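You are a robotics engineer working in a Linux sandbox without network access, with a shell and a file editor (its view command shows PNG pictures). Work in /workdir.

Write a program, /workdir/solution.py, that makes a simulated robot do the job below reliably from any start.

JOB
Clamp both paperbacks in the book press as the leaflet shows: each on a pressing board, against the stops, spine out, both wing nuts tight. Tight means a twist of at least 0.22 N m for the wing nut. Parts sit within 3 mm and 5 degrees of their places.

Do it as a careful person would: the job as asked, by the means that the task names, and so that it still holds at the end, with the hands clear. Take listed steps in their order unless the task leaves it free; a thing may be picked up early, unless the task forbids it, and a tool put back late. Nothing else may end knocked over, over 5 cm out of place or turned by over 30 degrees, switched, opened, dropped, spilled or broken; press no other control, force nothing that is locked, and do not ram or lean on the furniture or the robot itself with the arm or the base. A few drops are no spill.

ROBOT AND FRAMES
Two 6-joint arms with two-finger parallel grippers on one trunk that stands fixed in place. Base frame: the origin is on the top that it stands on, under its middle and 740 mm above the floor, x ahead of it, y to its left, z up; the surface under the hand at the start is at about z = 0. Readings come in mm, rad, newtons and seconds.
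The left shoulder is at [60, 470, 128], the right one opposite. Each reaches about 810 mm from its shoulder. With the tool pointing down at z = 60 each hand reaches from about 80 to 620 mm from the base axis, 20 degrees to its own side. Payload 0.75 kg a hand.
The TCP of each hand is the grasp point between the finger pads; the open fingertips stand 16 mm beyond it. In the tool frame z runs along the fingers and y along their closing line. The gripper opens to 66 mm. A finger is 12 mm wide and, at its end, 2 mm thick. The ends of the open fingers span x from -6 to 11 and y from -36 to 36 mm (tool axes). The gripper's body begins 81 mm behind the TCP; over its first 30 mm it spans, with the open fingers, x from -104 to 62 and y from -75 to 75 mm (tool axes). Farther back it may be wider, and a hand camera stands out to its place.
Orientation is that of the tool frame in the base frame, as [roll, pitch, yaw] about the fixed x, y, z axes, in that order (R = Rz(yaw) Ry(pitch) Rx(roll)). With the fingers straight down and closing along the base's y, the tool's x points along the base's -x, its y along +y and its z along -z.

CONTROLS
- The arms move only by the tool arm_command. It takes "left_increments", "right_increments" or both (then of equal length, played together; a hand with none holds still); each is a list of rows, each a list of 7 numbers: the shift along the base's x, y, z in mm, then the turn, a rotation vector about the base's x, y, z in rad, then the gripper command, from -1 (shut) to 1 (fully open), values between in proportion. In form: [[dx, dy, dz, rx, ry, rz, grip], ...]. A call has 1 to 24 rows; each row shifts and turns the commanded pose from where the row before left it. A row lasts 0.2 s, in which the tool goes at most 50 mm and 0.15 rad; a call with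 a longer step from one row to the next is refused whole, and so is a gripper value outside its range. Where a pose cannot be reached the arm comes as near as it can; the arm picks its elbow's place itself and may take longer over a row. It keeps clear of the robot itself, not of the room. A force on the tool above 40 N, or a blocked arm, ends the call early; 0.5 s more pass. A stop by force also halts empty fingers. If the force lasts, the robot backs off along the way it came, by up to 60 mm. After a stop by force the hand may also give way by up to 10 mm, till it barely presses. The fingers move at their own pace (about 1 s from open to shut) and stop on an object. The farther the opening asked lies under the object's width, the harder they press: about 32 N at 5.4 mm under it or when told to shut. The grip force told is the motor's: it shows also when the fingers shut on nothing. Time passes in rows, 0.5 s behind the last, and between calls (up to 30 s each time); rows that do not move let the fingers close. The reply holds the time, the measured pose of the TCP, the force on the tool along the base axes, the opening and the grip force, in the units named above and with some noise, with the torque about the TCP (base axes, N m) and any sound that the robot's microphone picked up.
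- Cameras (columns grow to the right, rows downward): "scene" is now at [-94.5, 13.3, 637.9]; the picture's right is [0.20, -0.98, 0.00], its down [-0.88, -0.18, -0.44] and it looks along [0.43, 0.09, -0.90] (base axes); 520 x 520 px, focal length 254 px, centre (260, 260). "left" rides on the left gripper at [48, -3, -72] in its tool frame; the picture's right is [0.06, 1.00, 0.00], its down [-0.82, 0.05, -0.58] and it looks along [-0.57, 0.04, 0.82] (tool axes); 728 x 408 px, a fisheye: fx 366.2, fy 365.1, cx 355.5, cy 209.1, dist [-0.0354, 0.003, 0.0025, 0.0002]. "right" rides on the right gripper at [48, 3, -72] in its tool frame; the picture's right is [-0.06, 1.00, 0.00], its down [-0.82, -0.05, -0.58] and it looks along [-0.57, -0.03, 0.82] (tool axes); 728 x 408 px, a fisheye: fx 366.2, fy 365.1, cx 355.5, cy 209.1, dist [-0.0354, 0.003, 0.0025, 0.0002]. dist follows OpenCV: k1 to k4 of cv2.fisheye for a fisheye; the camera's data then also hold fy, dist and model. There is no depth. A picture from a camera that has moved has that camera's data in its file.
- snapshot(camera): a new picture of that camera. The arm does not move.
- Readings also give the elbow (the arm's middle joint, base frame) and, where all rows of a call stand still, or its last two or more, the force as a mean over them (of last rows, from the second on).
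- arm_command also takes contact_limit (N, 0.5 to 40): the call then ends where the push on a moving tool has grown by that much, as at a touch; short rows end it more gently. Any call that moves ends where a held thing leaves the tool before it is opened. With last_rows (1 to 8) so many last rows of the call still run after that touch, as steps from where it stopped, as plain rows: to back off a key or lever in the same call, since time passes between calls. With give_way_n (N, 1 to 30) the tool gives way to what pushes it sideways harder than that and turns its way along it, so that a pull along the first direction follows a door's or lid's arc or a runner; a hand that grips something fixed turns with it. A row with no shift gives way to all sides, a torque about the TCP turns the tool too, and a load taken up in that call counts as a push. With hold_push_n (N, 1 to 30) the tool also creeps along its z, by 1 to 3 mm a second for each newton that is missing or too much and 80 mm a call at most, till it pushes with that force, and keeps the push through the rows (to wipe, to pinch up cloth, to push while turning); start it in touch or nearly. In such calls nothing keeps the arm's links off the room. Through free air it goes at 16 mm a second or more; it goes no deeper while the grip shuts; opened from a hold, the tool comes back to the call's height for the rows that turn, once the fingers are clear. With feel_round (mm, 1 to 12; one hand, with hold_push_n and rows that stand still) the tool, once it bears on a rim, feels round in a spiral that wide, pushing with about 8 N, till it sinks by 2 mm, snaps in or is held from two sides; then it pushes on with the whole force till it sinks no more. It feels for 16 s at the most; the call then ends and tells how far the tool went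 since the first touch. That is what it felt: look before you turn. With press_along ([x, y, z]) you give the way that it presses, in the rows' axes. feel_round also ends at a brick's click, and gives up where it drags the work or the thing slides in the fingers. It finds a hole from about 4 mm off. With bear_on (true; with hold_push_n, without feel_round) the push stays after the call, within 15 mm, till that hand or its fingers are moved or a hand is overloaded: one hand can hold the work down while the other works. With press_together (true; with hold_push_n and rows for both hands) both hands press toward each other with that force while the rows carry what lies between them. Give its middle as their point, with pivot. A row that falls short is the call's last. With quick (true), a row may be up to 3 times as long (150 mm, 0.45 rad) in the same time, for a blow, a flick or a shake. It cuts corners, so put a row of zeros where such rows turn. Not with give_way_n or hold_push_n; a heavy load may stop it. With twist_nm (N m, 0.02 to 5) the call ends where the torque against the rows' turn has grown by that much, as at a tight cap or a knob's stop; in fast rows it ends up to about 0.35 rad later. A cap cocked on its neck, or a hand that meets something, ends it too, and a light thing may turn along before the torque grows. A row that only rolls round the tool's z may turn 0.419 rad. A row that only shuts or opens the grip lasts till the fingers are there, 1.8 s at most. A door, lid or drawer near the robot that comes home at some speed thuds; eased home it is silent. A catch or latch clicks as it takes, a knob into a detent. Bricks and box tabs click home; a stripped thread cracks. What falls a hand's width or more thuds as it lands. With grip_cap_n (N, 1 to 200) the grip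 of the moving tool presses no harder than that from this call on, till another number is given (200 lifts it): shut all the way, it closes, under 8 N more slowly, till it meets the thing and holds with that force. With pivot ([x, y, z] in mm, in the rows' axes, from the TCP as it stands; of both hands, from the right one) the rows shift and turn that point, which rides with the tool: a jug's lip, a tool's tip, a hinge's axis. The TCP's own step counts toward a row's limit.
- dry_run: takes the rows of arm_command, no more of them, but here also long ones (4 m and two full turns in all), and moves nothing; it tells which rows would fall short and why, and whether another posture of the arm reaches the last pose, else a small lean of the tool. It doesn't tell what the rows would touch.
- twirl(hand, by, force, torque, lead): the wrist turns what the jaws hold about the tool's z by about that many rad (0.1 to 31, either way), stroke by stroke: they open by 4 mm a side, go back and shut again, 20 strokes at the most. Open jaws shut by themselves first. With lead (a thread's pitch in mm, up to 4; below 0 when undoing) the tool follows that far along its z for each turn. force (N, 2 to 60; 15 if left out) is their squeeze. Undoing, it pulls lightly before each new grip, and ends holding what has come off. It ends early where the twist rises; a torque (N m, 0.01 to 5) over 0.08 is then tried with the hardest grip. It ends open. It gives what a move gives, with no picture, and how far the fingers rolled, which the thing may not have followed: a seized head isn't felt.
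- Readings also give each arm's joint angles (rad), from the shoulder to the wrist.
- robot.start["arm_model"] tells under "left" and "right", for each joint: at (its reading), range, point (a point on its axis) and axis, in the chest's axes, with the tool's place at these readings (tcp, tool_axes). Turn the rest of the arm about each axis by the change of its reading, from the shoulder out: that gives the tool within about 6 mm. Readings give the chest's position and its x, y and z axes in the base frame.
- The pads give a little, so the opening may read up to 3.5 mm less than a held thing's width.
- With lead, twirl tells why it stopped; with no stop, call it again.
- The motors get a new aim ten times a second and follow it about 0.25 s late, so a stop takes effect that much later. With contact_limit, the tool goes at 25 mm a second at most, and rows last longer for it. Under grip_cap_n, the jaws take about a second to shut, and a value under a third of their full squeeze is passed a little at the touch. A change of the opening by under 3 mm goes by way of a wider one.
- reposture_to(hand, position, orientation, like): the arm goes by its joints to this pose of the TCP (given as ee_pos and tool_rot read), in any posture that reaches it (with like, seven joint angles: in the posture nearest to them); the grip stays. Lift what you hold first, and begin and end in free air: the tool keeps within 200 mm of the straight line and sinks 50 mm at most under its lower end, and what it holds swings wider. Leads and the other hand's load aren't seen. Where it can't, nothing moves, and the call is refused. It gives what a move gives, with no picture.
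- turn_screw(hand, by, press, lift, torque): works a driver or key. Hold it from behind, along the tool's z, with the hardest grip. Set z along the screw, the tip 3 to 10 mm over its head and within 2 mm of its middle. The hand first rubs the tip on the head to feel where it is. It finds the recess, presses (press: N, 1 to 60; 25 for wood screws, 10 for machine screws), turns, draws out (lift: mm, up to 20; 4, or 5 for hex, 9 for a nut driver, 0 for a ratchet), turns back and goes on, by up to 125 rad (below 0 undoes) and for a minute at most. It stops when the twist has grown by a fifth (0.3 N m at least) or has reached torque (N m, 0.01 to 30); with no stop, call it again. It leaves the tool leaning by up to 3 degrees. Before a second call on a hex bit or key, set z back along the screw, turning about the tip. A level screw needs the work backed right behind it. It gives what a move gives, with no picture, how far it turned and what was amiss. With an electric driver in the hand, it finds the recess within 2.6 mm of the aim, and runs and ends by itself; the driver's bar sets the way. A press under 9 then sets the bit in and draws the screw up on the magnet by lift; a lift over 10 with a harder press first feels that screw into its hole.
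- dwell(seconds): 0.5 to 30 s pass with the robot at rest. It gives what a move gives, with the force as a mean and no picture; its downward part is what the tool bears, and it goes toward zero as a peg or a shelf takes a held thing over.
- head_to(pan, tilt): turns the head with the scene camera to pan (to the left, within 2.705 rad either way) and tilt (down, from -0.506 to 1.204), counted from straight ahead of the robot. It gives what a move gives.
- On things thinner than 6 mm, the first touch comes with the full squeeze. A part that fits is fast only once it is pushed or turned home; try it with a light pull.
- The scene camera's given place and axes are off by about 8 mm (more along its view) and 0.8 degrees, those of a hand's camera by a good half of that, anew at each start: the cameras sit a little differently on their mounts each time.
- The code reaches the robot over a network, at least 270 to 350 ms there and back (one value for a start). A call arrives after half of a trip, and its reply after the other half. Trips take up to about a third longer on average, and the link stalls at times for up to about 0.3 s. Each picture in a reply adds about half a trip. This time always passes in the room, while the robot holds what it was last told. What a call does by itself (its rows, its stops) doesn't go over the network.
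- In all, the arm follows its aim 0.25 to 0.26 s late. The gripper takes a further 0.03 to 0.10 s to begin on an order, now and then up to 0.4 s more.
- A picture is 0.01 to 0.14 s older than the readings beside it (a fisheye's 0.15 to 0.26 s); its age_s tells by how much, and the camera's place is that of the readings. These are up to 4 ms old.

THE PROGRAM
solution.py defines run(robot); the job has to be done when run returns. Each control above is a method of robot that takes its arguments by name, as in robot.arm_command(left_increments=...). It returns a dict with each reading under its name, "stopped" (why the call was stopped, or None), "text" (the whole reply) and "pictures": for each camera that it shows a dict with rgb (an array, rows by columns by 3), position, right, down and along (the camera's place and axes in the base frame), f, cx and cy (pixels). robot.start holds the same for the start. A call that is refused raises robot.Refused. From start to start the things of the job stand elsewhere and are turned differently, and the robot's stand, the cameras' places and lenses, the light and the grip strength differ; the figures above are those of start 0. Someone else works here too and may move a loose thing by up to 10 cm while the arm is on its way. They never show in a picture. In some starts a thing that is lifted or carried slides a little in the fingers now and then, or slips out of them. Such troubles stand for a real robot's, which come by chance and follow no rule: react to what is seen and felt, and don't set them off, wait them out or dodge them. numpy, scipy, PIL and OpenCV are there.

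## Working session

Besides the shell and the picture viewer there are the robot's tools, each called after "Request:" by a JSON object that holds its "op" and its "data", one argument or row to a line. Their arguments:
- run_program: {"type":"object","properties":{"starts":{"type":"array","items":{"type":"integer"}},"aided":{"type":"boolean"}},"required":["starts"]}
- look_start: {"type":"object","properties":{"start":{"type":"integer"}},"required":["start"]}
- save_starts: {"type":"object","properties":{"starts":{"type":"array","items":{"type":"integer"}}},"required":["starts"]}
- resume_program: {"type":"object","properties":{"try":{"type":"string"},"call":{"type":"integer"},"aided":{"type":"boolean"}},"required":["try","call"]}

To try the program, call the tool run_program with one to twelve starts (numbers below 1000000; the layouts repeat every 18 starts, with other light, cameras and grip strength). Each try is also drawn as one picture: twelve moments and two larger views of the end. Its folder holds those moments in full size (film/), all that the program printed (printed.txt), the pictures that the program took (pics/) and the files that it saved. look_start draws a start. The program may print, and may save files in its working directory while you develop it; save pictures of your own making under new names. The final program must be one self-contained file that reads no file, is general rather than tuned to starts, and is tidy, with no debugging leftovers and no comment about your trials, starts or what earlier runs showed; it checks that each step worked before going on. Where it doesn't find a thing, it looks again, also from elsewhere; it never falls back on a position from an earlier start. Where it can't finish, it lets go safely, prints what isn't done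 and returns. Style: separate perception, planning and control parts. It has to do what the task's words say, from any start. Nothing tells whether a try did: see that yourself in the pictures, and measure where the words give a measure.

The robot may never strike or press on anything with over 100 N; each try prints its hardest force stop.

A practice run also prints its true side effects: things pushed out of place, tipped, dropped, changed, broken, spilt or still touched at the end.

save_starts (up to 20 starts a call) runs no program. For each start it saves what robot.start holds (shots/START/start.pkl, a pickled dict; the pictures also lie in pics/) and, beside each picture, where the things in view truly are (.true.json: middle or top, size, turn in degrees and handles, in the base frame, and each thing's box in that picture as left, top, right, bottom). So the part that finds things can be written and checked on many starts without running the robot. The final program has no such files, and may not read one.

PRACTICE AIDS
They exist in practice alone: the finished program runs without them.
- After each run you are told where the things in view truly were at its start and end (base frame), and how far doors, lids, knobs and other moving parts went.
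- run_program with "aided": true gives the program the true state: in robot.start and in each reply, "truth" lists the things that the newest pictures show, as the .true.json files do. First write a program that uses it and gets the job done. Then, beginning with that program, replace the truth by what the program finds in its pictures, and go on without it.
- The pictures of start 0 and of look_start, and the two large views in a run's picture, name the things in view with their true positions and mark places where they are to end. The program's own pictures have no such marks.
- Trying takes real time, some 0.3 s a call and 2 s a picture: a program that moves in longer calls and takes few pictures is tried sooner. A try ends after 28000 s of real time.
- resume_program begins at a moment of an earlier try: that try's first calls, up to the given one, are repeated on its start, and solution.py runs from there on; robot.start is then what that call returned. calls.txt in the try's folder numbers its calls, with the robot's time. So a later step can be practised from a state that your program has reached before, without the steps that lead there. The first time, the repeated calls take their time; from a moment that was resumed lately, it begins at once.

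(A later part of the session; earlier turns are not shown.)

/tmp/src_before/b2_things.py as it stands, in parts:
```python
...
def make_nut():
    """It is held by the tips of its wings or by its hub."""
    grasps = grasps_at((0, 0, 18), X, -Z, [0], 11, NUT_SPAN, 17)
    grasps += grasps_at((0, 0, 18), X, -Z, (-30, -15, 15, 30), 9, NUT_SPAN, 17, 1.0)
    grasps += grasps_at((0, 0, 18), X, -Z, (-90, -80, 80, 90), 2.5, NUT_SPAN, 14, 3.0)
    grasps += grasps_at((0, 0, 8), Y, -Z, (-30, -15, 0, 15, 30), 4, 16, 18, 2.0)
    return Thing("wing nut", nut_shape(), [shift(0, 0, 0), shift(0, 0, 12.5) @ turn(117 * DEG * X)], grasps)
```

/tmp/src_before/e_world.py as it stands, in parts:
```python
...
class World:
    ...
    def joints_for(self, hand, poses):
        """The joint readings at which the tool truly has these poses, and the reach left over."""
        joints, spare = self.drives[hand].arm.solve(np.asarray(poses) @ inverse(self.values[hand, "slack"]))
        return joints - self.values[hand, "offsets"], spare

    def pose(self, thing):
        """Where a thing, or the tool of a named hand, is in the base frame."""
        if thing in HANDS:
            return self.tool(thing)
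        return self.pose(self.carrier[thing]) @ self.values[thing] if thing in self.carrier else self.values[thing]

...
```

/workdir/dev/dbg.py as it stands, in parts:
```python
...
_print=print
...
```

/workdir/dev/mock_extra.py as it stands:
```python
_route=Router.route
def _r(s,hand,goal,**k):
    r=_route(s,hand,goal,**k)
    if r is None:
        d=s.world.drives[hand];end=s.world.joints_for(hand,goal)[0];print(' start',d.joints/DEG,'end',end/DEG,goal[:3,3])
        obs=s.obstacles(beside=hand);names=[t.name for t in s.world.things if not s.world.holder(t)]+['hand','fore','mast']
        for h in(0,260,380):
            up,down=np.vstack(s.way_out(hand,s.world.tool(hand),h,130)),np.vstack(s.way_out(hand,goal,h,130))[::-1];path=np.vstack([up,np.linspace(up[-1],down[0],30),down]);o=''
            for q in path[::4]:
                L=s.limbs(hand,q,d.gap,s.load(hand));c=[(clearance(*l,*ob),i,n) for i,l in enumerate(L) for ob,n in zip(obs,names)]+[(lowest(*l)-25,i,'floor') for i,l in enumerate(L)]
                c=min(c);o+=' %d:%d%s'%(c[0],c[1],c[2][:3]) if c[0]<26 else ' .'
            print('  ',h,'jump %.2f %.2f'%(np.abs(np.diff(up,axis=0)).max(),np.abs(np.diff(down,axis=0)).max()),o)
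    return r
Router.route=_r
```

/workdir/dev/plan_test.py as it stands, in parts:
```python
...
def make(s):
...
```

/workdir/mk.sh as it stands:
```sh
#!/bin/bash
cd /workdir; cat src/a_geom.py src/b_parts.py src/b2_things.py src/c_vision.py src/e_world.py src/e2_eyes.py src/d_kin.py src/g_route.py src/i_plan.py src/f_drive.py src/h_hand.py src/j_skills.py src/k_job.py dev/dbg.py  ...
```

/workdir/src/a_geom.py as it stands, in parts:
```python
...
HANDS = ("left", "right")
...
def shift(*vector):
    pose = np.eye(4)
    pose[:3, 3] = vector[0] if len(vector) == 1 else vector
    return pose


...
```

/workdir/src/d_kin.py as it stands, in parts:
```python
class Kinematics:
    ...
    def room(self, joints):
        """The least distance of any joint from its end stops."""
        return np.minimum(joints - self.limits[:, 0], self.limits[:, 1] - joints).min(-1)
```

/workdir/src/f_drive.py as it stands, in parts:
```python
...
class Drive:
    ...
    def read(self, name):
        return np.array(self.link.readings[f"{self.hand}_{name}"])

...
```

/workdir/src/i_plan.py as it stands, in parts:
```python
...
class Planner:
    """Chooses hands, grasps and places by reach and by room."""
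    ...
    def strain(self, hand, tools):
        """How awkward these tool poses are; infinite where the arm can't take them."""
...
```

```bash
cd /workdir && ./mk.sh && cat > dev/n3.py <<'E'
exec(open('/workdir/dev/plan_test.py').read())
for L in (11,13):
    j,bare=make(L);w=j.world
    for n in j.nuts:
        P=w.pose(n)
        if P[2,2]>0.5: continue
        _print(L,P.round(2))
        for h in HANDS:
            for i,g in enumerate(n.grasps):
                T=P@g.pose
                if T[2,2]>-0.2: continue
                q,sp=w.joints_for(h,np.array([T,shift(40*Z)@T,T@shift(-30*Z)]))
                tips=T[2,3]+(T[2,:3]@Planner.TIPS.T).min()
                _print(h,i,'z',T[:3,2].round(2).tolist(),'spare',sp.round(),'room',w.drives[h].arm.room(q).round(2).tolist(),'strain',j.planner.strain(h,np.array([T])),'tips %.1f'%tips)
E
python dev/n3.py | head -60
```

```text
11 [[  -0.2   -0.4   -0.9  531.4]
 [  -1.     0.1    0.2 -220.6]
 [   0.     0.9   -0.5   12.4]
 [   0.     0.     0.     1. ]]
left 10 z [0.44, -0.11, -0.89] spare [-151. -156. -145.] room [-0.07, -0.01, -0.03] strain [inf] tips -0.2
left 11 z [0.58, -0.15, -0.8] spare [-129. -132. -119.] room [-0.09, -0.04, -0.06] strain [inf] tips -0.7
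left 16 z [0.58, -0.15, -0.8] spare [-131. -135. -122.] room [-0.09, -0.03, -0.05] strain [inf] tips -0.7
left 17 z [0.44, -0.11, -0.89] spare [-154. -159. -148.] room [-0.06, -0.01, -0.03] strain [inf] tips -0.2
right 10 z [0.44, -0.11, -0.89] spare [147. 139. 150.] room [0.69, 0.76, 0.76] strain [2.] tips -0.2
right 11 z [0.58, -0.15, -0.8] spare [168. 162. 175.] room [0.7, 0.78, 0.78] strain [inf] tips -0.7
right 16 z [0.58, -0.15, -0.8] spare [165. 159. 172.] room [0.7, 0.78, 0.78] strain [inf] tips -0.7
right 17 z [0.44, -0.11, -0.89] spare [144. 137. 148.] room [0.69, 0.75, 0.76] strain [1.7] tips -0.2
13 [[   0.4    0.4    0.8  509.2]
 [   0.9   -0.2   -0.4 -214.7]
 [   0.     0.9   -0.5   12.4]
 [   0.     0.     0.     1. ]]
left 10 z [-0.41, 0.18, -0.89] spare [-314. -318. -328.] room [-0.08, -0.04, -0.05] strain [inf] tips -0.2
left 11 z [-0.55, 0.24, -0.8] spare [-340. -343. -358.] room [-0.11, -0.06, -0.08] strain [inf] tips -0.7
left 16 z [-0.55, 0.24, -0.8] spare [-337. -340. -355.] room [-0.1, -0.06, -0.08] strain [inf] tips -0.7
left 17 z [-0.41, 0.18, -0.89] spare [-311. -314. -325.] room [-0.08, -0.04, -0.05] strain [inf] tips -0.2
right 10 z [-0.41, 0.18, -0.89] spare [10.  4. -3.] room [0.14, 0.14, -0.0] strain [inf] tips -0.2
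right 11 z [-0.55, 0.24, -0.8] spare [-11. -15. -26.] room [-0.08, -0.02, -0.04] strain [inf] tips -0.7
right 16 z [-0.55, 0.24, -0.8] spare [ -8. -13. -24.] room [-0.07, -0.01, -0.04] strain [inf] tips -0.7
right 17 z [-0.41, 0.18, -0.89] spare [13.  7. -0.] room [0.16, 0.18, 0.0] strain [inf] tips -0.2
```

View /workdir/shots/13/pics/000_right.png

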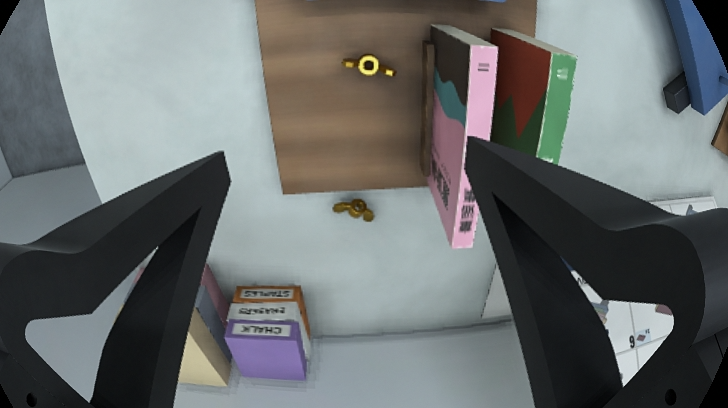

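```bash
cd /workdir && sed -i 's/(-90, -80, 80, 90), 2.5, NUT_SPAN, 14, 3.0)/(-117, -90, -80, 80, 90, 117), 2.5, NUT_SPAN, 14, 3.0)/' src/b2_things.py && ./mk.sh && export OMP_NUM_THREADS=1 OPENBLAS_NUM_THREADS=1; (python dev/mock.py 6 9 > /tmp/a.txt 2>&1 & python dev/mock.py 13 11 > /tmp/b.txt 2>&1; wait); cat /tmp/a.txt /tmp/b.txt | cut -c1-400 | head -30
```

```text
pr:L[0] gr:R[2] gr:L[10] pr:L[0] pi:R[2] pi:L[3] pl:R[2] wi:R[1] r lean 0 wi:R[6] l lean 0 Both paperbacks are clamped.
start 6 calls 522 rows 3580 58s
pr:L[1] gr:R[8] pr:L[0] pi:R[6] pl:R[7] wi:R[0] r lean 0 wi:R[1] wi:L[0] l lean 0 Both paperbacks are clamped.
start 9 calls 500 rows 3429 53s
pr:L[0] gr:R[3] pr:L[0] pi:R[2] pl:R[3] pl:L[9] wi:R[2] l lean 0 wi:R[10] wi:L[11] l lean 0 Both paperbacks are clamped.
start 13 calls 524 rows 3561 57s
pr:L[0] gr:R[4] gr:L[10] pr:L[0] pi:R[3] pi:L[10] pl:R[3] pl:L[10] wi:R[6] l lean 0 wi:R[11] l lean 4 Both paperbacks are clamped.
start 11 calls 537 rows 3601 55s
```

Request:
{"op": "run_program", "data": {
  "starts": [18,19,20,21]
}}

```text
start 18: the program ran to its end; ended at 1707 s after 733 calls; force stops 0; side effects: none; picture: runs/024_start18/film.png
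truly, at the start (base frame, mm): press base middle [178.0, 136.0, 67.0], turned -178.0 degrees; pressing board middle [237.0, 388.0, 27.0], turned -94.0 degrees; green paperback middle [348.0, -121.0, 61.0], turned -93.0 degrees; pressing board middle [355.0, 379.0, 27.0], turned -94.0 degrees; pink paperback middle [345.0, -176.0, 61.0], turned -93.0 degrees; press platen middle [201.0, -199.0, 43.0], turned -93.0 degrees; wing nut middle [300.0, -273.0, 20.0], turned 11.0 degrees; wing nut middle [396.0, -305.0, 20.0], turned -133.0 degrees; book press leaflet middle [556.0, -6.0, 133.0], turned -93.0 degrees; press parts holder middle [289.0, -204.0, 15.0], turned -93.0 degrees; board rest middle [296.0, 384.0, 11.0], turned -94.0 degrees; chalk packet middle [630.0, -385.0, 70.0], turned -93.0 degrees; eraser packet middle [630.0, -385.0, 42.0], turned -88.0 degrees; staple packet middle [630.0, -385.0, 14.0], turned -91.0 degrees; book pocket packet middle [610.0, -505.0, 85.0], turned -88.0 degrees; carbon paper packet middle [610.0, -505.0, 51.0], turned -91.0 degrees
truly, at the end (base frame, mm): press base middle [178.0, 137.0, 67.0], turned -177.0 degrees; pressing board middle [177.0, 137.0, 54.0], turned -177.0 degrees; green paperback middle [178.0, 143.0, 69.0], turned -11.0 degrees; pressing board middle [177.0, 138.0, 83.0], turned 3.0 degrees; pink paperback middle [177.0, 143.0, 96.0], turned -7.0 degrees; press platen middle [179.0, 137.0, 126.0], turned 3.0 degrees; wing nut middle [88.0, 132.0, 133.0], turned 60.0 degrees; wing nut middle [268.0, 141.0, 132.0], turned 17.0 degrees; board rest middle [296.0, 384.0, 11.0], turned -94.0 degrees; book pocket packet middle [610.0, -505.0, 85.0], turned -88.0 degrees; press parts holder middle [289.0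, -204.0, 15.0], turned -93.0 degrees; drawing pin packet middle [630.0, 525.0, 70.0], turned -91.0 degrees; price tag packet middle [610.0, 645.0, 85.0], turned -86.0 degrees; carbon paper packet middle [610.0, -505.0, 51.0], turned -91.0 degrees; paper clip packet middle [630.0, 525.0, 42.0], turned -86.0 degrees; index card packet middle [610.0, 645.0, 51.0], turned -93.0 degrees
Both paperbacks are clamped.

start 19: the program ran to its end; ended at 1581 s after 726 calls; force stops 0; side effects: none; picture: runs/024_start19/film.png
truly, at the start (base frame, mm): press base middle [214.0, 77.0, 67.0], turned -13.0 degrees; pressing board middle [273.0, 468.0, 27.0], turned -107.0 degrees; green paperback middle [410.0, -85.0, 61.0], turned -90.0 degrees; pressing board middle [386.0, 434.0, 27.0], turned -107.0 degrees; pink paperback middle [410.0, -140.0, 61.0], turned -90.0 degrees; press platen middle [267.0, -170.0, 43.0], turned -90.0 degrees; wing nut middle [372.0, -249.0, 20.0], turned 60.0 degrees; wing nut middle [459.0, -239.0, 20.0], turned -152.0 degrees; press parts holder middle [355.0, -170.0, 15.0], turned -90.0 degrees; book press leaflet middle [622.0, 133.0, 133.0], turned -91.0 degrees
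truly, at the end (base frame, mm): press base middle [214.0, 76.0, 67.0], turned -13.0 degrees; pressing board middle [214.0, 76.0, 54.0], turned -12.0 degrees; green paperback middle [212.0, 71.0, 69.0], turned 75.0 degrees; pressing board middle [215.0, 77.0, 83.0], turned 168.0 degrees; pink paperback middle [211.0, 71.0, 96.0], turned 3.0 degrees; press platen middle [213.0, 76.0, 126.0], turned 167.0 degrees; wing nut middle [302.0, 57.0, 133.0], turned -93.0 degrees; wing nut middle [126.0, 96.0, 133.0], turned 117.0 degrees; board rest middle [329.0, 451.0, 11.0], turned -107.0 degrees
Both paperbacks are clamped.

start 20: the program ran to its end; ended at 908 s after 363 calls; force stops 0; side effects: none; picture: runs/024_start20/film.png
truly, at the start (base frame, mm): press base middle [314.0, 143.0, 67.0], turned 16.0 degrees; pressing board middle [314.0, 445.0, 27.0], turned -90.0 degrees; green paperback middle [408.0, -69.0, 61.0], turned -90.0 degrees; pressing board middle [432.0, 445.0, 27.0], turned -90.0 degrees; pink paperback middle [409.0, -124.0, 61.0], turned -90.0 degrees; press platen middle [176.0, -183.0, 26.0], turned 97.0 degrees; wing nut middle [393.0, -184.0, 20.0], turned 78.0 degrees; wing nut middle [488.0, -191.0, 20.0], turned -136.0 degrees; press parts holder middle [354.0, -154.0, 15.0], turned -89.0 degrees; book press leaflet middle [619.0, 101.0, 133.0], turned -91.0 degrees; board rest middle [373.0, 445.0, 11.0], turned -90.0 degrees; chalk packet middle [680.0, -335.0, 70.0], turned -93.0 degrees; eraser packet middle [680.0, -335.0, 42.0], turned -88.0 degrees
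truly, at the end (base frame, mm): press base middle [314.0, 143.0, 67.0], turned 16.0 degrees; pressing board middle [314.0, 143.0, 83.0], turned 16.0 degrees; green paperback middle [315.0, 138.0, 69.0], turned -66.0 degrees; pressing board middle [315.0, 143.0, 55.0], turned 16.0 degrees; pink paperback middle [317.0, 138.0, 96.0], turned -67.0 degrees; press platen middle [315.0, 144.0, 126.0], turned -164.0 degrees; wing nut middle [393.0, -184.0, 20.0], turned 78.0 degrees; wing nut middle [227.0, 118.0, 135.0], turned -2.0 degrees; board rest middle [373.0, 445.0, 11.0], turned -90.0 degrees
Trouble: no hand can bring the wing nut to its place.
Trouble: no hand can bring the wing nut to its place.
Trouble: no hand can bring the wing nut to its place.
Trouble: no hand can bring the wing nut to its place.
Not done: screw on the second wing nut, tighten the wing nuts.

start 21: the program ran to its end; ended at 1841 s after 817 calls; force stops 0; side effects: none; picture: runs/024_start21/film.png
truly, at the start (base frame, mm): press base middle [295.0, 63.0, 67.0], turned -177.0 degrees; pressing board middle [296.0, 401.0, 27.0], turned -102.0 degrees; green paperback middle [400.0, -92.0, 61.0], turned -93.0 degrees; pressing board middle [411.0, 377.0, 27.0], turned -102.0 degrees; pink paperback middle [397.0, -147.0, 61.0], turned -93.0 degrees; press platen middle [253.0, -170.0, 43.0], turned -93.0 degrees; wing nut middle [339.0, -272.0, 20.0], turned 91.0 degrees; wing nut middle [571.0, -229.0, 12.0], turned -12.0 degrees; press parts holder middle [341.0, -174.0, 15.0], turned -93.0 degrees; book press leaflet middle [612.0, 102.0, 133.0], turned -91.0 degrees; board rest middle [354.0, 389.0, 11.0], turned -102.0 degrees; chalk packet middle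 [680.0, -335.0, 70.0], turned -93.0 degrees; book pocket packet middle [660.0, -455.0, 85.0], turned -88.0 degrees; eraser packet middle [680.0, -335.0, 42.0], turned -88.0 degrees; carbon paper packet middle [660.0, -455.0, 51.0], turned -91.0 degrees
truly, at the end (base frame, mm): press base middle [295.0, 61.0, 67.0], turned -177.0 degrees; pressing board middle [295.0, 60.0, 83.0], turned 3.0 degrees; green paperback middle [294.0, 67.0, 69.0], turned -29.0 degrees; pressing board middle [296.0, 62.0, 54.0], turned 3.0 degrees; pink paperback middle [295.0, 67.0, 96.0], turned 2.0 degrees; press platen middle [295.0, 62.0, 126.0], turned 3.0 degrees; wing nut middle [385.0, 66.0, 133.0], turned -78.0 degrees; wing nut middle [205.0, 56.0, 133.0], turned 121.0 degrees; board rest middle [354.0, 389.0, 11.0], turned -102.0 degrees
Trouble: the left hand was stopped in row 9 (left hand): the held thing left the tool; the commanded pose is now the measured one.
Both paperbacks are clamped.
```

```bash
cd /workdir; grep -E "STEP|PLAN|SCAN|TURN|SEATED|PUSH|STOPPED|SOUND|PRINT|CLEAR" runs/024_start18/log.txt | cut -c1-230 | head -90
```

```text
[  0] STEP 0 calibrate t 0.0 cpu 1
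[  8] SCAN [('press', [175, 133, 63], -177), ('press', [237, 390, 14], -94), ('press', [354, 380, 16], 87), ('green', [345, -125, 62], 177), ('pink ', [339, -177, 64], 177), ('plate', [201, -205, 36], 87), ('wing ', [292, -273, 25
[ 29] STEP 1 fit_plate t 96.6 cpu 26
[ 29] PLAN pressing board places 0 0.0s ('left', 'grasp', [0], 'final', array([ 179.2,  137.4,   50. ,    0.2,   -0. , -177.2]))
[ 68] STEP 2 seat_book t 184.4 cpu 37
[ 68] PLAN green paperback places 0 0.0s None
[ 72] SCAN [('press', [180, 138, 66], -177), ('press', [358, 386, 23], 87), ('green', [352, -120, 63], 177), ('pink ', [343, -172, 67], 177), ('plate', [204, -199, 43], 88), ('wing ', [299, -269, 23], -168), ('wing ', [396, -301, 
[ 72] PLAN green paperback places 634 0.2s ('right', 'grasp', [3], 'via', array([160. ,   0. ,  52.5, -90. ,  -0. ,  -0. ]))
[ 94] PLAN green paperback places 0 0.0s ('left', 'grasp', [10], 'final', array([ 178.8,  146.6,   98.5,   -1.1,   56.4, -168.3]))
[130] PUSH 0 [  0.5 -15.4  -1.5]
[137] SEATED [ 0.  -0.3  0.3]
[137] STEP 3 fit_plate t 349.9 cpu 54
[137] PLAN pressing board places 0 0.0s ('left', 'grasp', [0], 'final', array([ 179.2,  137.8,   78.9,    0.3,    0.1, -177.4]))
[181] STEP 4 seat_book t 468.5 cpu 73
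[181] PLAN pink paperback places 0 0.0s None
[185] SCAN [('press', [179, 138, 66], -177), ('pink ', [343, -172, 67], 177), ('plate', [204, -199, 43], 88), ('wing ', [300, -270, 21], -168), ('wing ', [396, -300, 22], 57), ('parts', [291, -202, 15], -93), ('leafl', [570, -4, 1
[185] PLAN pink paperback places 636 0.2s ('right', 'grasp', [3], 'via', array([160. ,   0. ,  52.5, -90. ,  -0. ,  -0. ]))
[205] PLAN pink paperback places 0 0.0s ('left', 'grasp', [10], 'final', array([ 178.6,  147.7,  126.3,   -1. ,   56.5, -168.2]))
[236] PUSH 0 [  1.8 -14.8  -1.3]
[244] SEATED [ 1.1 -1.2  0.7]
[244] STEP 5 fit_plate t 625.2 cpu 92
[244] PLAN platen places 0 0.0s None
[247] SCAN [('press', [180, 138, 67], -177), ('plate', [204, -198, 43], 88), ('wing ', [302, -270, 20], -168), ('wing ', [396, -300, 22], 57), ('parts', [292, -201, 15], -93), ('leafl', [570, -4, 133], -90)]
[247] PLAN platen places 124 0.1s ('right', 'grasp', [3], 'via', array([280.,   0.,   0.,   0.,   0.,   0.]))
[266] PLAN platen places 0 0.0s ('left', 'grasp', [3], 'final', array([ 179.8,  138.3,  105. ,    0.4,    0.2, -177.4]))
[305] STEP 6 screw_on t 765.3 cpu 114
[305] PLAN wing nut places 0 0.3s ('right', 'grasp', [27], 'final', array([ 89.8, 134.1, 127.6,   0.3,  -0.1, -87.4]))
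[312] PLAN wing nut places 0 0.2s ('right', 'grasp', [27], 'final', array([ 89.8, 134.1, 127.6,   0.3,  -0.1, -87.4]))
[351] TURN 0 left lean 0 limit None False level 128.1 off [ 1.  -0.2 11. ] 161:0.08 138:0.01
[358] TURN 0 left lean 0 limit None False level 127.6 off [-0.7 -0.5  9.9] 225:0.12 203:-0.02
[365] TURN 0 left lean 0 limit None False level 126.9 off [-0.  -0.7 12.1] 219:0.03 196:-0.01
[372] TURN 0 left lean 0 limit None False level 126.3 off [ 1.  -0.5 11. ] 226:0.08 204:-0.00
[379] TURN 0 left lean 0 limit None False level 125.7 off [ 0.2 -0.2 11.1] 225:0.00 202:-0.05
[386] TURN 0 left lean 0 limit None False level 124.9 off [ 0.9 -0.4 11.9] 225:0.05 202:-0.02
[392] TURN 0 left lean 0 limit None False level 124.4 off [-1.1 -0.3 13. ] 228:0.10 205:-0.05
[399] TURN 0 left lean 0 limit None False level 123.7 off [-0.2 -0.7  8.8] 230:0.11 208:-0.05
[407] TURN 0 left lean 0 limit None False level 123.1 off [-0.4 -0.3 12.1] 224:0.06 202:-0.03
[407] STEP 7 screw_on t 1012.2 cpu 147
[407] PLAN wing nut places 0 0.1s ('right', 'grasp', [11], 'final', array([ 269.7,  142.5,  128.5,    0.3,    0.1, -147.3]))
[412] PLAN wing nut places 0 0.0s None
[415] SCAN [('press', [180, 138, 67], -177), ('parts', [291, -201, 15], -93), ('leafl', [570, -4, 133], -90), ('wing ', [401, -303, 15], 48)]
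[415] PLAN wing nut places 3065 1.6s ('right', 'grasp', [0], 'via', array([130., -30.,   0.,   0.,   0.,  30.]))
[436] PLAN wing nut places 0 0.1s ('left', 'grasp', [0], 'final', array([ 269.5,  142.2,  128.5,    0.3,   -0. , -117.4]))
[475] TURN 1 left lean 0 limit None False level 127.6 off [-0.1 -1.2  9.3] 231:0.10 209:-0.05
[482] TURN 1 left lean 0 limit None False level 127.0 off [-0.4 -1.2 10.2] 231:0.12 209:0.00
[489] TURN 1 left lean 0 limit None False level 126.4 off [-1.4 -0.4  9.1] 231:0.11 209:-0.00
[495] TURN 1 left lean 0 limit None False level 125.9 off [-0.7 -0.7 10. ] 231:0.06 209:-0.05
[502] TURN 1 left lean 0 limit None False level 125.4 off [ 0.6 -1.   9.6] 231:0.12 209:-0.02
[509] TURN 1 left lean 0 limit None False level 124.9 off [ 0.8  1.2 10. ] 231:0.10 209:-0.05
[516] TURN 1 left lean 0 limit None False level 124.3 off [ 0.4 -0.6 10. ] 232:0.06 209:-0.03
[523] TURN 1 left lean 0 limit None False level 123.9 off [ 0.3  1.2 10.1] 232:0.04 209:-0.05
[530] TURN 1 left lean 0 limit None False level 123.5 off [ 0.1 -1.4 10.2] 231:0.09 208:-0.03
[537] TURN 1 left lean 0 limit None False level 123.0 off [-0.2  0.1  9.9] 231:0.05 209:-0.03
[537] STEP 8 tighten t 1337.2 cpu 197
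[560] TURN 1 left lean 0 limit 0.24 False level 122.5 off [-0.7 -1.4 10. ] 42:0.10 54:0.03 66:0.05 78:0.05 90:0.11 102:0.10 114:0.08 126:0.07 138:0.05 150:0.05 162:0.07 174:0.15 186:0.05 197:0.09 209:0.06 221:0.13 233:0.04 211:-0.
[584] TURN 1 left lean 0 limit 0.24 False level 121.4 off [ 0.7  0.6 11.5] 42:0.05 54:0.07 66:0.08 78:0.04 90:0.05 102:0.07 114:0.11 126:0.10 138:0.08 150:0.10 162:0.08 174:0.06 186:0.08 197:0.08 209:0.13 222:0.12 233:0.14 211:-0.
[606] TURN 0 left lean 0 limit 0.24 False level 121.8 off [ 0.3  0.7 10.3] 42:0.08 54:0.04 66:0.04 77:0.09 90:0.02 101:0.10 114:0.05 125:0.06 137:0.06 149:0.03 161:0.10 173:0.06 185:0.04 197:0.03 209:0.07 221:0.12 198:-0.06
[631] TURN 0 left lean 0 limit 0.24 False level 121.2 off [-0.  -0.7 12.1] 42:-0.02 53:0.03 65:0.01 77:0.09 89:0.10 102:0.02 113:0.07 125:0.09 137:0.08 149:0.08 161:0.06 173:0.09 185:0.05 197:0.06 209:0.09 221:0.12 233:0.05 210:-0
[641] STOPPED arm_command stopped in row 3 (left hand): the held thing left the tool; the commanded pose is now the measured one
[643] TURN 1 left lean 0 limit 0.24 True level 121.2 off [ 0.3 -0.7  9.4] 42:0.11 54:0.16 65:0.22 69:0.26 59:-0.06 48:0.01
[665] TURN 0 left lean 0 limit 0.24 False level 120.7 off [-0.1  0.5 10.3] 43:0.04 54:0.03 66:0.11 78:0.09 90:0.02 102:0.05 114:0.07 126:0.13 138:0.07 149:0.12 162:0.05 174:0.04 186:0.08 198:0.06 210:0.10 222:0.10 200:-0.01
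[684] STOPPED arm_command stopped in row 3 (left hand): the held thing left the tool; the commanded pose is now the measured one
[686] TURN 0 left lean 0 limit 0.24 True level 120.5 off [-0.1 -0.6 10.9] 43:0.01 54:0.07 66:0.12 78:0.11 90:0.10 102:0.13 114:0.20 117:0.23 120:0.21 122:0.19 126:0.19 129:0.23 131:0.24 134:0.27 123:-0.03 112:-0.01
[699] TURN 1 left lean 0 limit 0.48 True level 121.1 off [ 1.2 -1.  10.6] 41:0.07 53:0.19 55:0.34 57:0.64 37:0.01
[710] STOPPED arm_command stopped in row 3 (left hand): the held thing left the tool; the commanded pose is now the measured one
[712] TURN 0 left lean 0 limit 0.48 True level 120.5 off [-0.4  0.4 12.1] 42:0.01 53:0.33 55:0.33 59:0.37 61:0.41 64:0.44 67:0.52 56:-0.03 45:-0.04
[720] STOPPED arm_command stopped in row 4 (left hand): the held thing left the tool; the commanded pose is now the measured one
[722] TURN 1 left lean 0 limit 0.432 True level 121.0 off [-0.1  1.2 13. ] 41:0.04 52:0.41 54:0.69 40:0.05 30:-0.06
[729] STOPPED arm_command stopped in row 3 (left hand): the held thing left the tool; the commanded pose is now the measured one
[731] TURN 0 left lean 0 limit 0.432 True level 120.3 off [ 1.  -0.2 12. ] 41:0.09 52:0.49 41:0.03 30:-0.02
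[731] STEP 9 park t 1698.9 cpu 230
[733] PRINT Both paperbacks are clamped.
```

View /workdir/runs/024_start18/film.png

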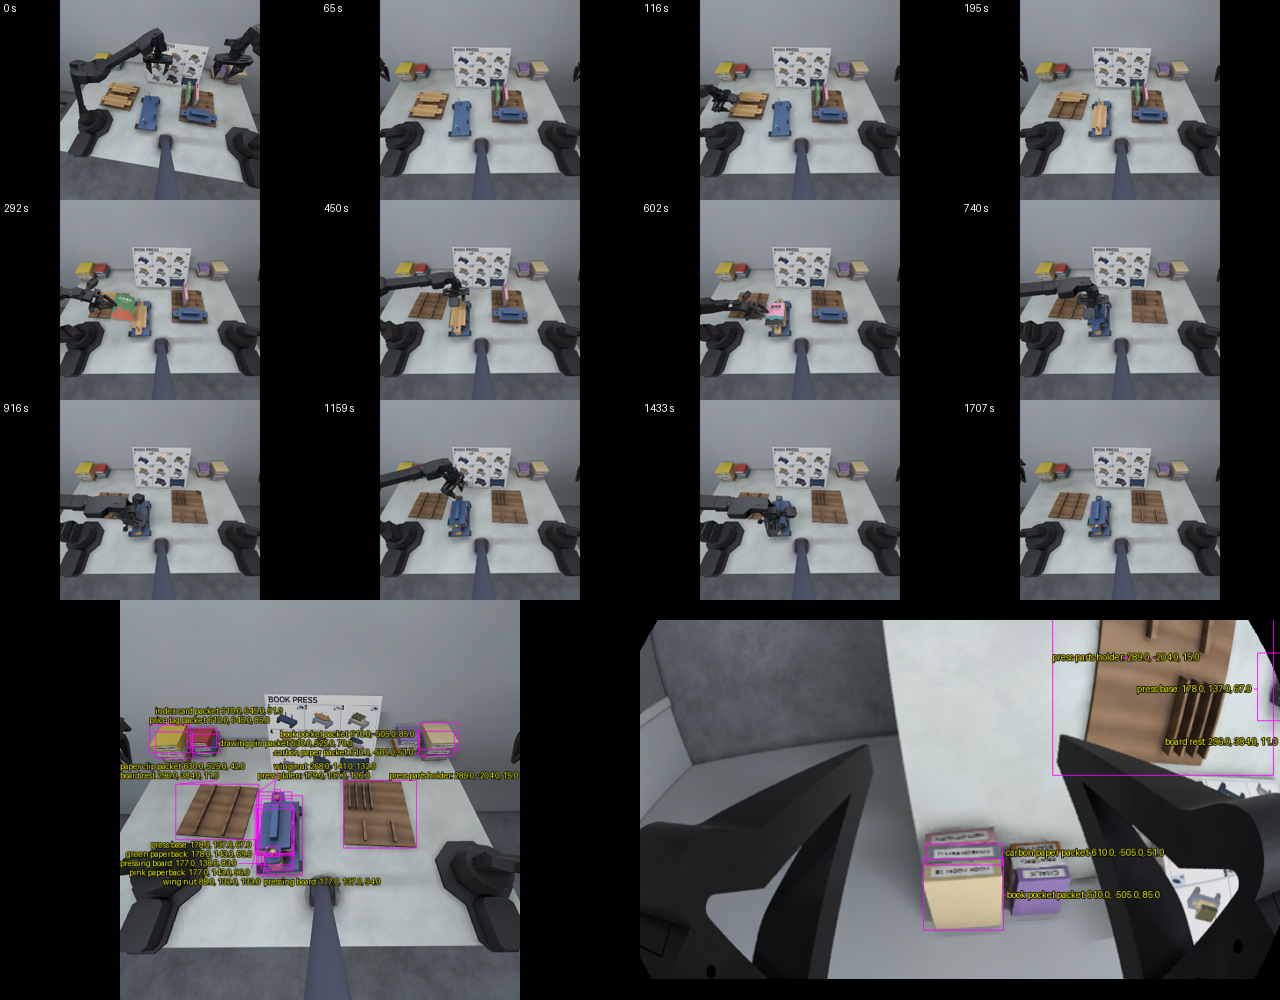

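```bash
cd /workdir && for s in 18 19 20 21; do ls -l --time-style=full-iso runs/024_start$s/step1.pkl runs/024_start$s/film.png | cut -c25-; done; grep -E "STEP|PLAN|SCAN|TURN|SEATED|PUSH|STOPPED|SOUND|PRINT|CLEAR" runs/024_start20/log.txt | cut -c1-260 | head -90
```

```text
 997404 1970-01-01 00:00:00.000000000 +0000 runs/024_start18/film.png
 982003 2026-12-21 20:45:28.724219682 +0000 runs/024_start18/step1.pkl
 914233 1970-01-01 00:00:00.000000000 +0000 runs/024_start19/film.png
 982003 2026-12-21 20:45:19.782481770 +0000 runs/024_start19/step1.pkl
 943349 1970-01-01 00:00:00.000000000 +0000 runs/024_start20/film.png
 982003 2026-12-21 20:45:20.486552193 +0000 runs/024_start20/step1.pkl
 969901 1970-01-01 00:00:00.000000000 +0000 runs/024_start21/film.png
 982003 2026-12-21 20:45:17.766434064 +0000 runs/024_start21/step1.pkl
[  0] STEP 0 calibrate t 0.0 cpu 1
[  8] SCAN [('press', [325, 136, 62], 16), ('press', [446, 440, 22], -90), ('press', [327, 441, 21], -90), ('green', [417, -78, 61], 180), ('pink ', [409, -130, 65], -180), ('plate', [182, -191, 26], -83), ('wing ', [403, -194, 13], 78), ('wing ', [399, -192, 
[ 30] STEP 1 fit_plate t 94.1 cpu 25
[ 30] PLAN pressing board places 0 0.0s ('left', 'grasp', [0], 'final', array([322.7, 148.7,  50. ,  -0. ,   0. ,  17.2]))
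[ 68] STEP 2 seat_book t 177.0 cpu 35
[ 68] PLAN green paperback places 0 0.0s ('right', 'grasp', [4], 'final', array([320.7, 129.8,  93.9, -29.8,  -4.1,  15.7]))
[105] PUSH 0 [  5.1 -17.9   1.2]
[113] PUSH 1.0 [6.2 0.5 0.1]
[125] PUSH 0 [-1.  -0.8  0.3]
[134] SEATED [-0.1  0.2 -0.2]
[134] STEP 3 fit_plate t 333.4 cpu 51
[134] PLAN pressing board places 0 0.0s ('left', 'grasp', [0], 'final', array([315.6, 141.8,  79. ,   0. ,   0.1,  15.8]))
[173] STEP 4 seat_book t 428.9 cpu 65
[173] PLAN pink paperback places 0 0.0s ('right', 'grasp', [3], 'final', array([318.4, 132.5, 126.3, -36.7,  -5. ,  15.3]))
[202] PUSH 0 [  1.1 -14.4   0.6]
[208] SEATED [ 1.2 -0.5 -0.3]
[208] STEP 5 fit_plate t 514.0 cpu 77
[208] PLAN platen places 0 0.0s ('left', 'grasp', [0], 'final', array([315.8, 142.3, 104.9,   0.2,   0.1,  15.9]))
[243] STEP 6 screw_on t 595.4 cpu 92
[243] PLAN wing nut places 0 0.1s ('right', 'grasp', [6], 'final', array([229.6, 118.1, 128.1,   0.1,   0.2, -14.1]))
[252] SCAN [('press', [316, 143, 66], 16), ('wing ', [394, -187, 14], 75), ('parts', [353, -155, 15], -90), ('leafl', [634, 100, 133], -90), ('wing ', [493, -195, 14], 52)]
[252] PLAN wing nut places 0 0.1s None
[254] SCAN [('press', [316, 143, 66], 16), ('wing ', [394, -187, 13], 74), ('parts', [353, -155, 15], -90), ('leafl', [634, 100, 133], -90), ('wing ', [491, -194, 16], 52)]
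[254] PLAN wing nut places 3519 1.9s ('right', 'grasp', [19], 'final', array([229.7, 118.2, 128. ,   0.2,  -0.1, 135.9]))
[258] PLAN wing nut places 0 0.1s ('right', 'grasp', [6], 'final', array([229.7, 118.2, 128. ,   0.1,   0.2, -14.1]))
[299] TURN 0 left lean 0 limit None False level 127.2 off [ 0.7 -0.3 11.5] 217:0.07 195:-0.03
[305] TURN 0 left lean 0 limit None False level 126.6 off [ 0.9  1.  12.6] 227:0.10 205:-0.05
[312] TURN 0 left lean 0 limit None False level 126.0 off [ 0.5  0.6 10.8] 226:0.10 204:-0.01
[318] TURN 0 left lean 0 limit None False level 125.4 off [ 0.7  0.5 12.5] 223:0.03 201:-0.03
[325] TURN 0 left lean 0 limit None False level 124.7 off [ 0.2 -0.4 11.7] 229:0.05 207:-0.04
[332] TURN 0 left lean 0 limit None False level 124.0 off [ 1.  -0.8 12.8] 226:0.07 204:-0.06
[339] TURN 0 left lean 0 limit None False level 123.5 off [0.5 0.4 9. ] 231:0.04 208:-0.01
[345] TURN 0 left lean 0 limit None False level 123.1 off [ 0.8  0.4 12. ] 232:0.06 209:0.01
[345] STEP 7 screw_on t 866.5 cpu 139
[345] PLAN wing nut places 0 0.1s None
[349] SCAN [('press', [316, 143, 66], 16), ('wing ', [394, -187, 12], 73), ('parts', [353, -155, 15], -90), ('leafl', [634, 100, 133], -90)]
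[349] PLAN wing nut places 3518 1.8s None
[349] PRINT Trouble: no hand can bring the wing nut to its place.
[349] CLEAR left at [266.2 496.4 301.7]  F [ 9.3 -0.6  4.8] T [ 0.07 -0.32  0.02] gap 23.8 0.1
[350] CLEAR right at [ 261.5 -494.9  305. ]  F [-0.1  0.4 -0.2] T [ 0.   -0.01 -0.03] gap 60.0 0.1
[351] PLAN wing nut places 0 0.1s None
[353] SCAN [('press', [316, 143, 66], 16), ('wing ', [395, -187, 12], 73), ('parts', [353, -155, 15], -90), ('leafl', [634, 100, 133], -90)]
[353] PLAN wing nut places 3520 1.9s None
[353] PRINT Trouble: no hand can bring the wing nut to its place.
[353] CLEAR left at [265.2 496.3 301.6]  F [5.8 0.3 3.3] T [ 0.07 -0.18 -0.03] gap 23.8 0.2
[354] CLEAR right at [ 261.5 -494.9  305. ]  F [ 0.9 -0.5  0.1] T [-0.02 -0.02  0.02] gap 60.0 0.1
[355] PLAN wing nut places 0 0.1s None
[357] SCAN [('press', [316, 143, 66], 16), ('wing ', [395, -187, 12], 73), ('parts', [353, -155, 15], -90), ('leafl', [634, 100, 133], -90)]
[357] PLAN wing nut places 3519 1.7s None
[357] PRINT Trouble: no hand can bring the wing nut to its place.
[357] CLEAR left at [264.3 496.6 301.2]  F [5.4 1.  1.6] T [ 0.04 -0.11 -0.01] gap 23.8 0.1
[358] CLEAR right at [ 261.5 -494.9  305. ]  F [ 0.6 -0.7  0.5] T [ 0.03 -0.01  0.03] gap 60.0 0.0
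[359] PLAN wing nut places 0 0.0s None
[361] SCAN [('press', [316, 143, 66], 16), ('wing ', [395, -188, 12], 73), ('parts', [353, -155, 15], -90), ('leafl', [634, 100, 133], -90)]
[361] PLAN wing nut places 3515 1.9s None
[361] PRINT Trouble: no hand can bring the wing nut to its place.
[361] CLEAR left at [264.  496.6 301.6]  F [4.  1.2 0.3] T [ 0.03 -0.06 -0.02] gap 23.8 0.0
[362] CLEAR right at [ 261.5 -494.9  305.1]  F [-0.3  0.   0.2] T [0.01 0.03 0.03] gap 60.0 0.0
[363] STEP 8 park t 908.3 cpu 152
[363] PRINT Not done: screw on the second wing nut, tighten the wing nuts.
```

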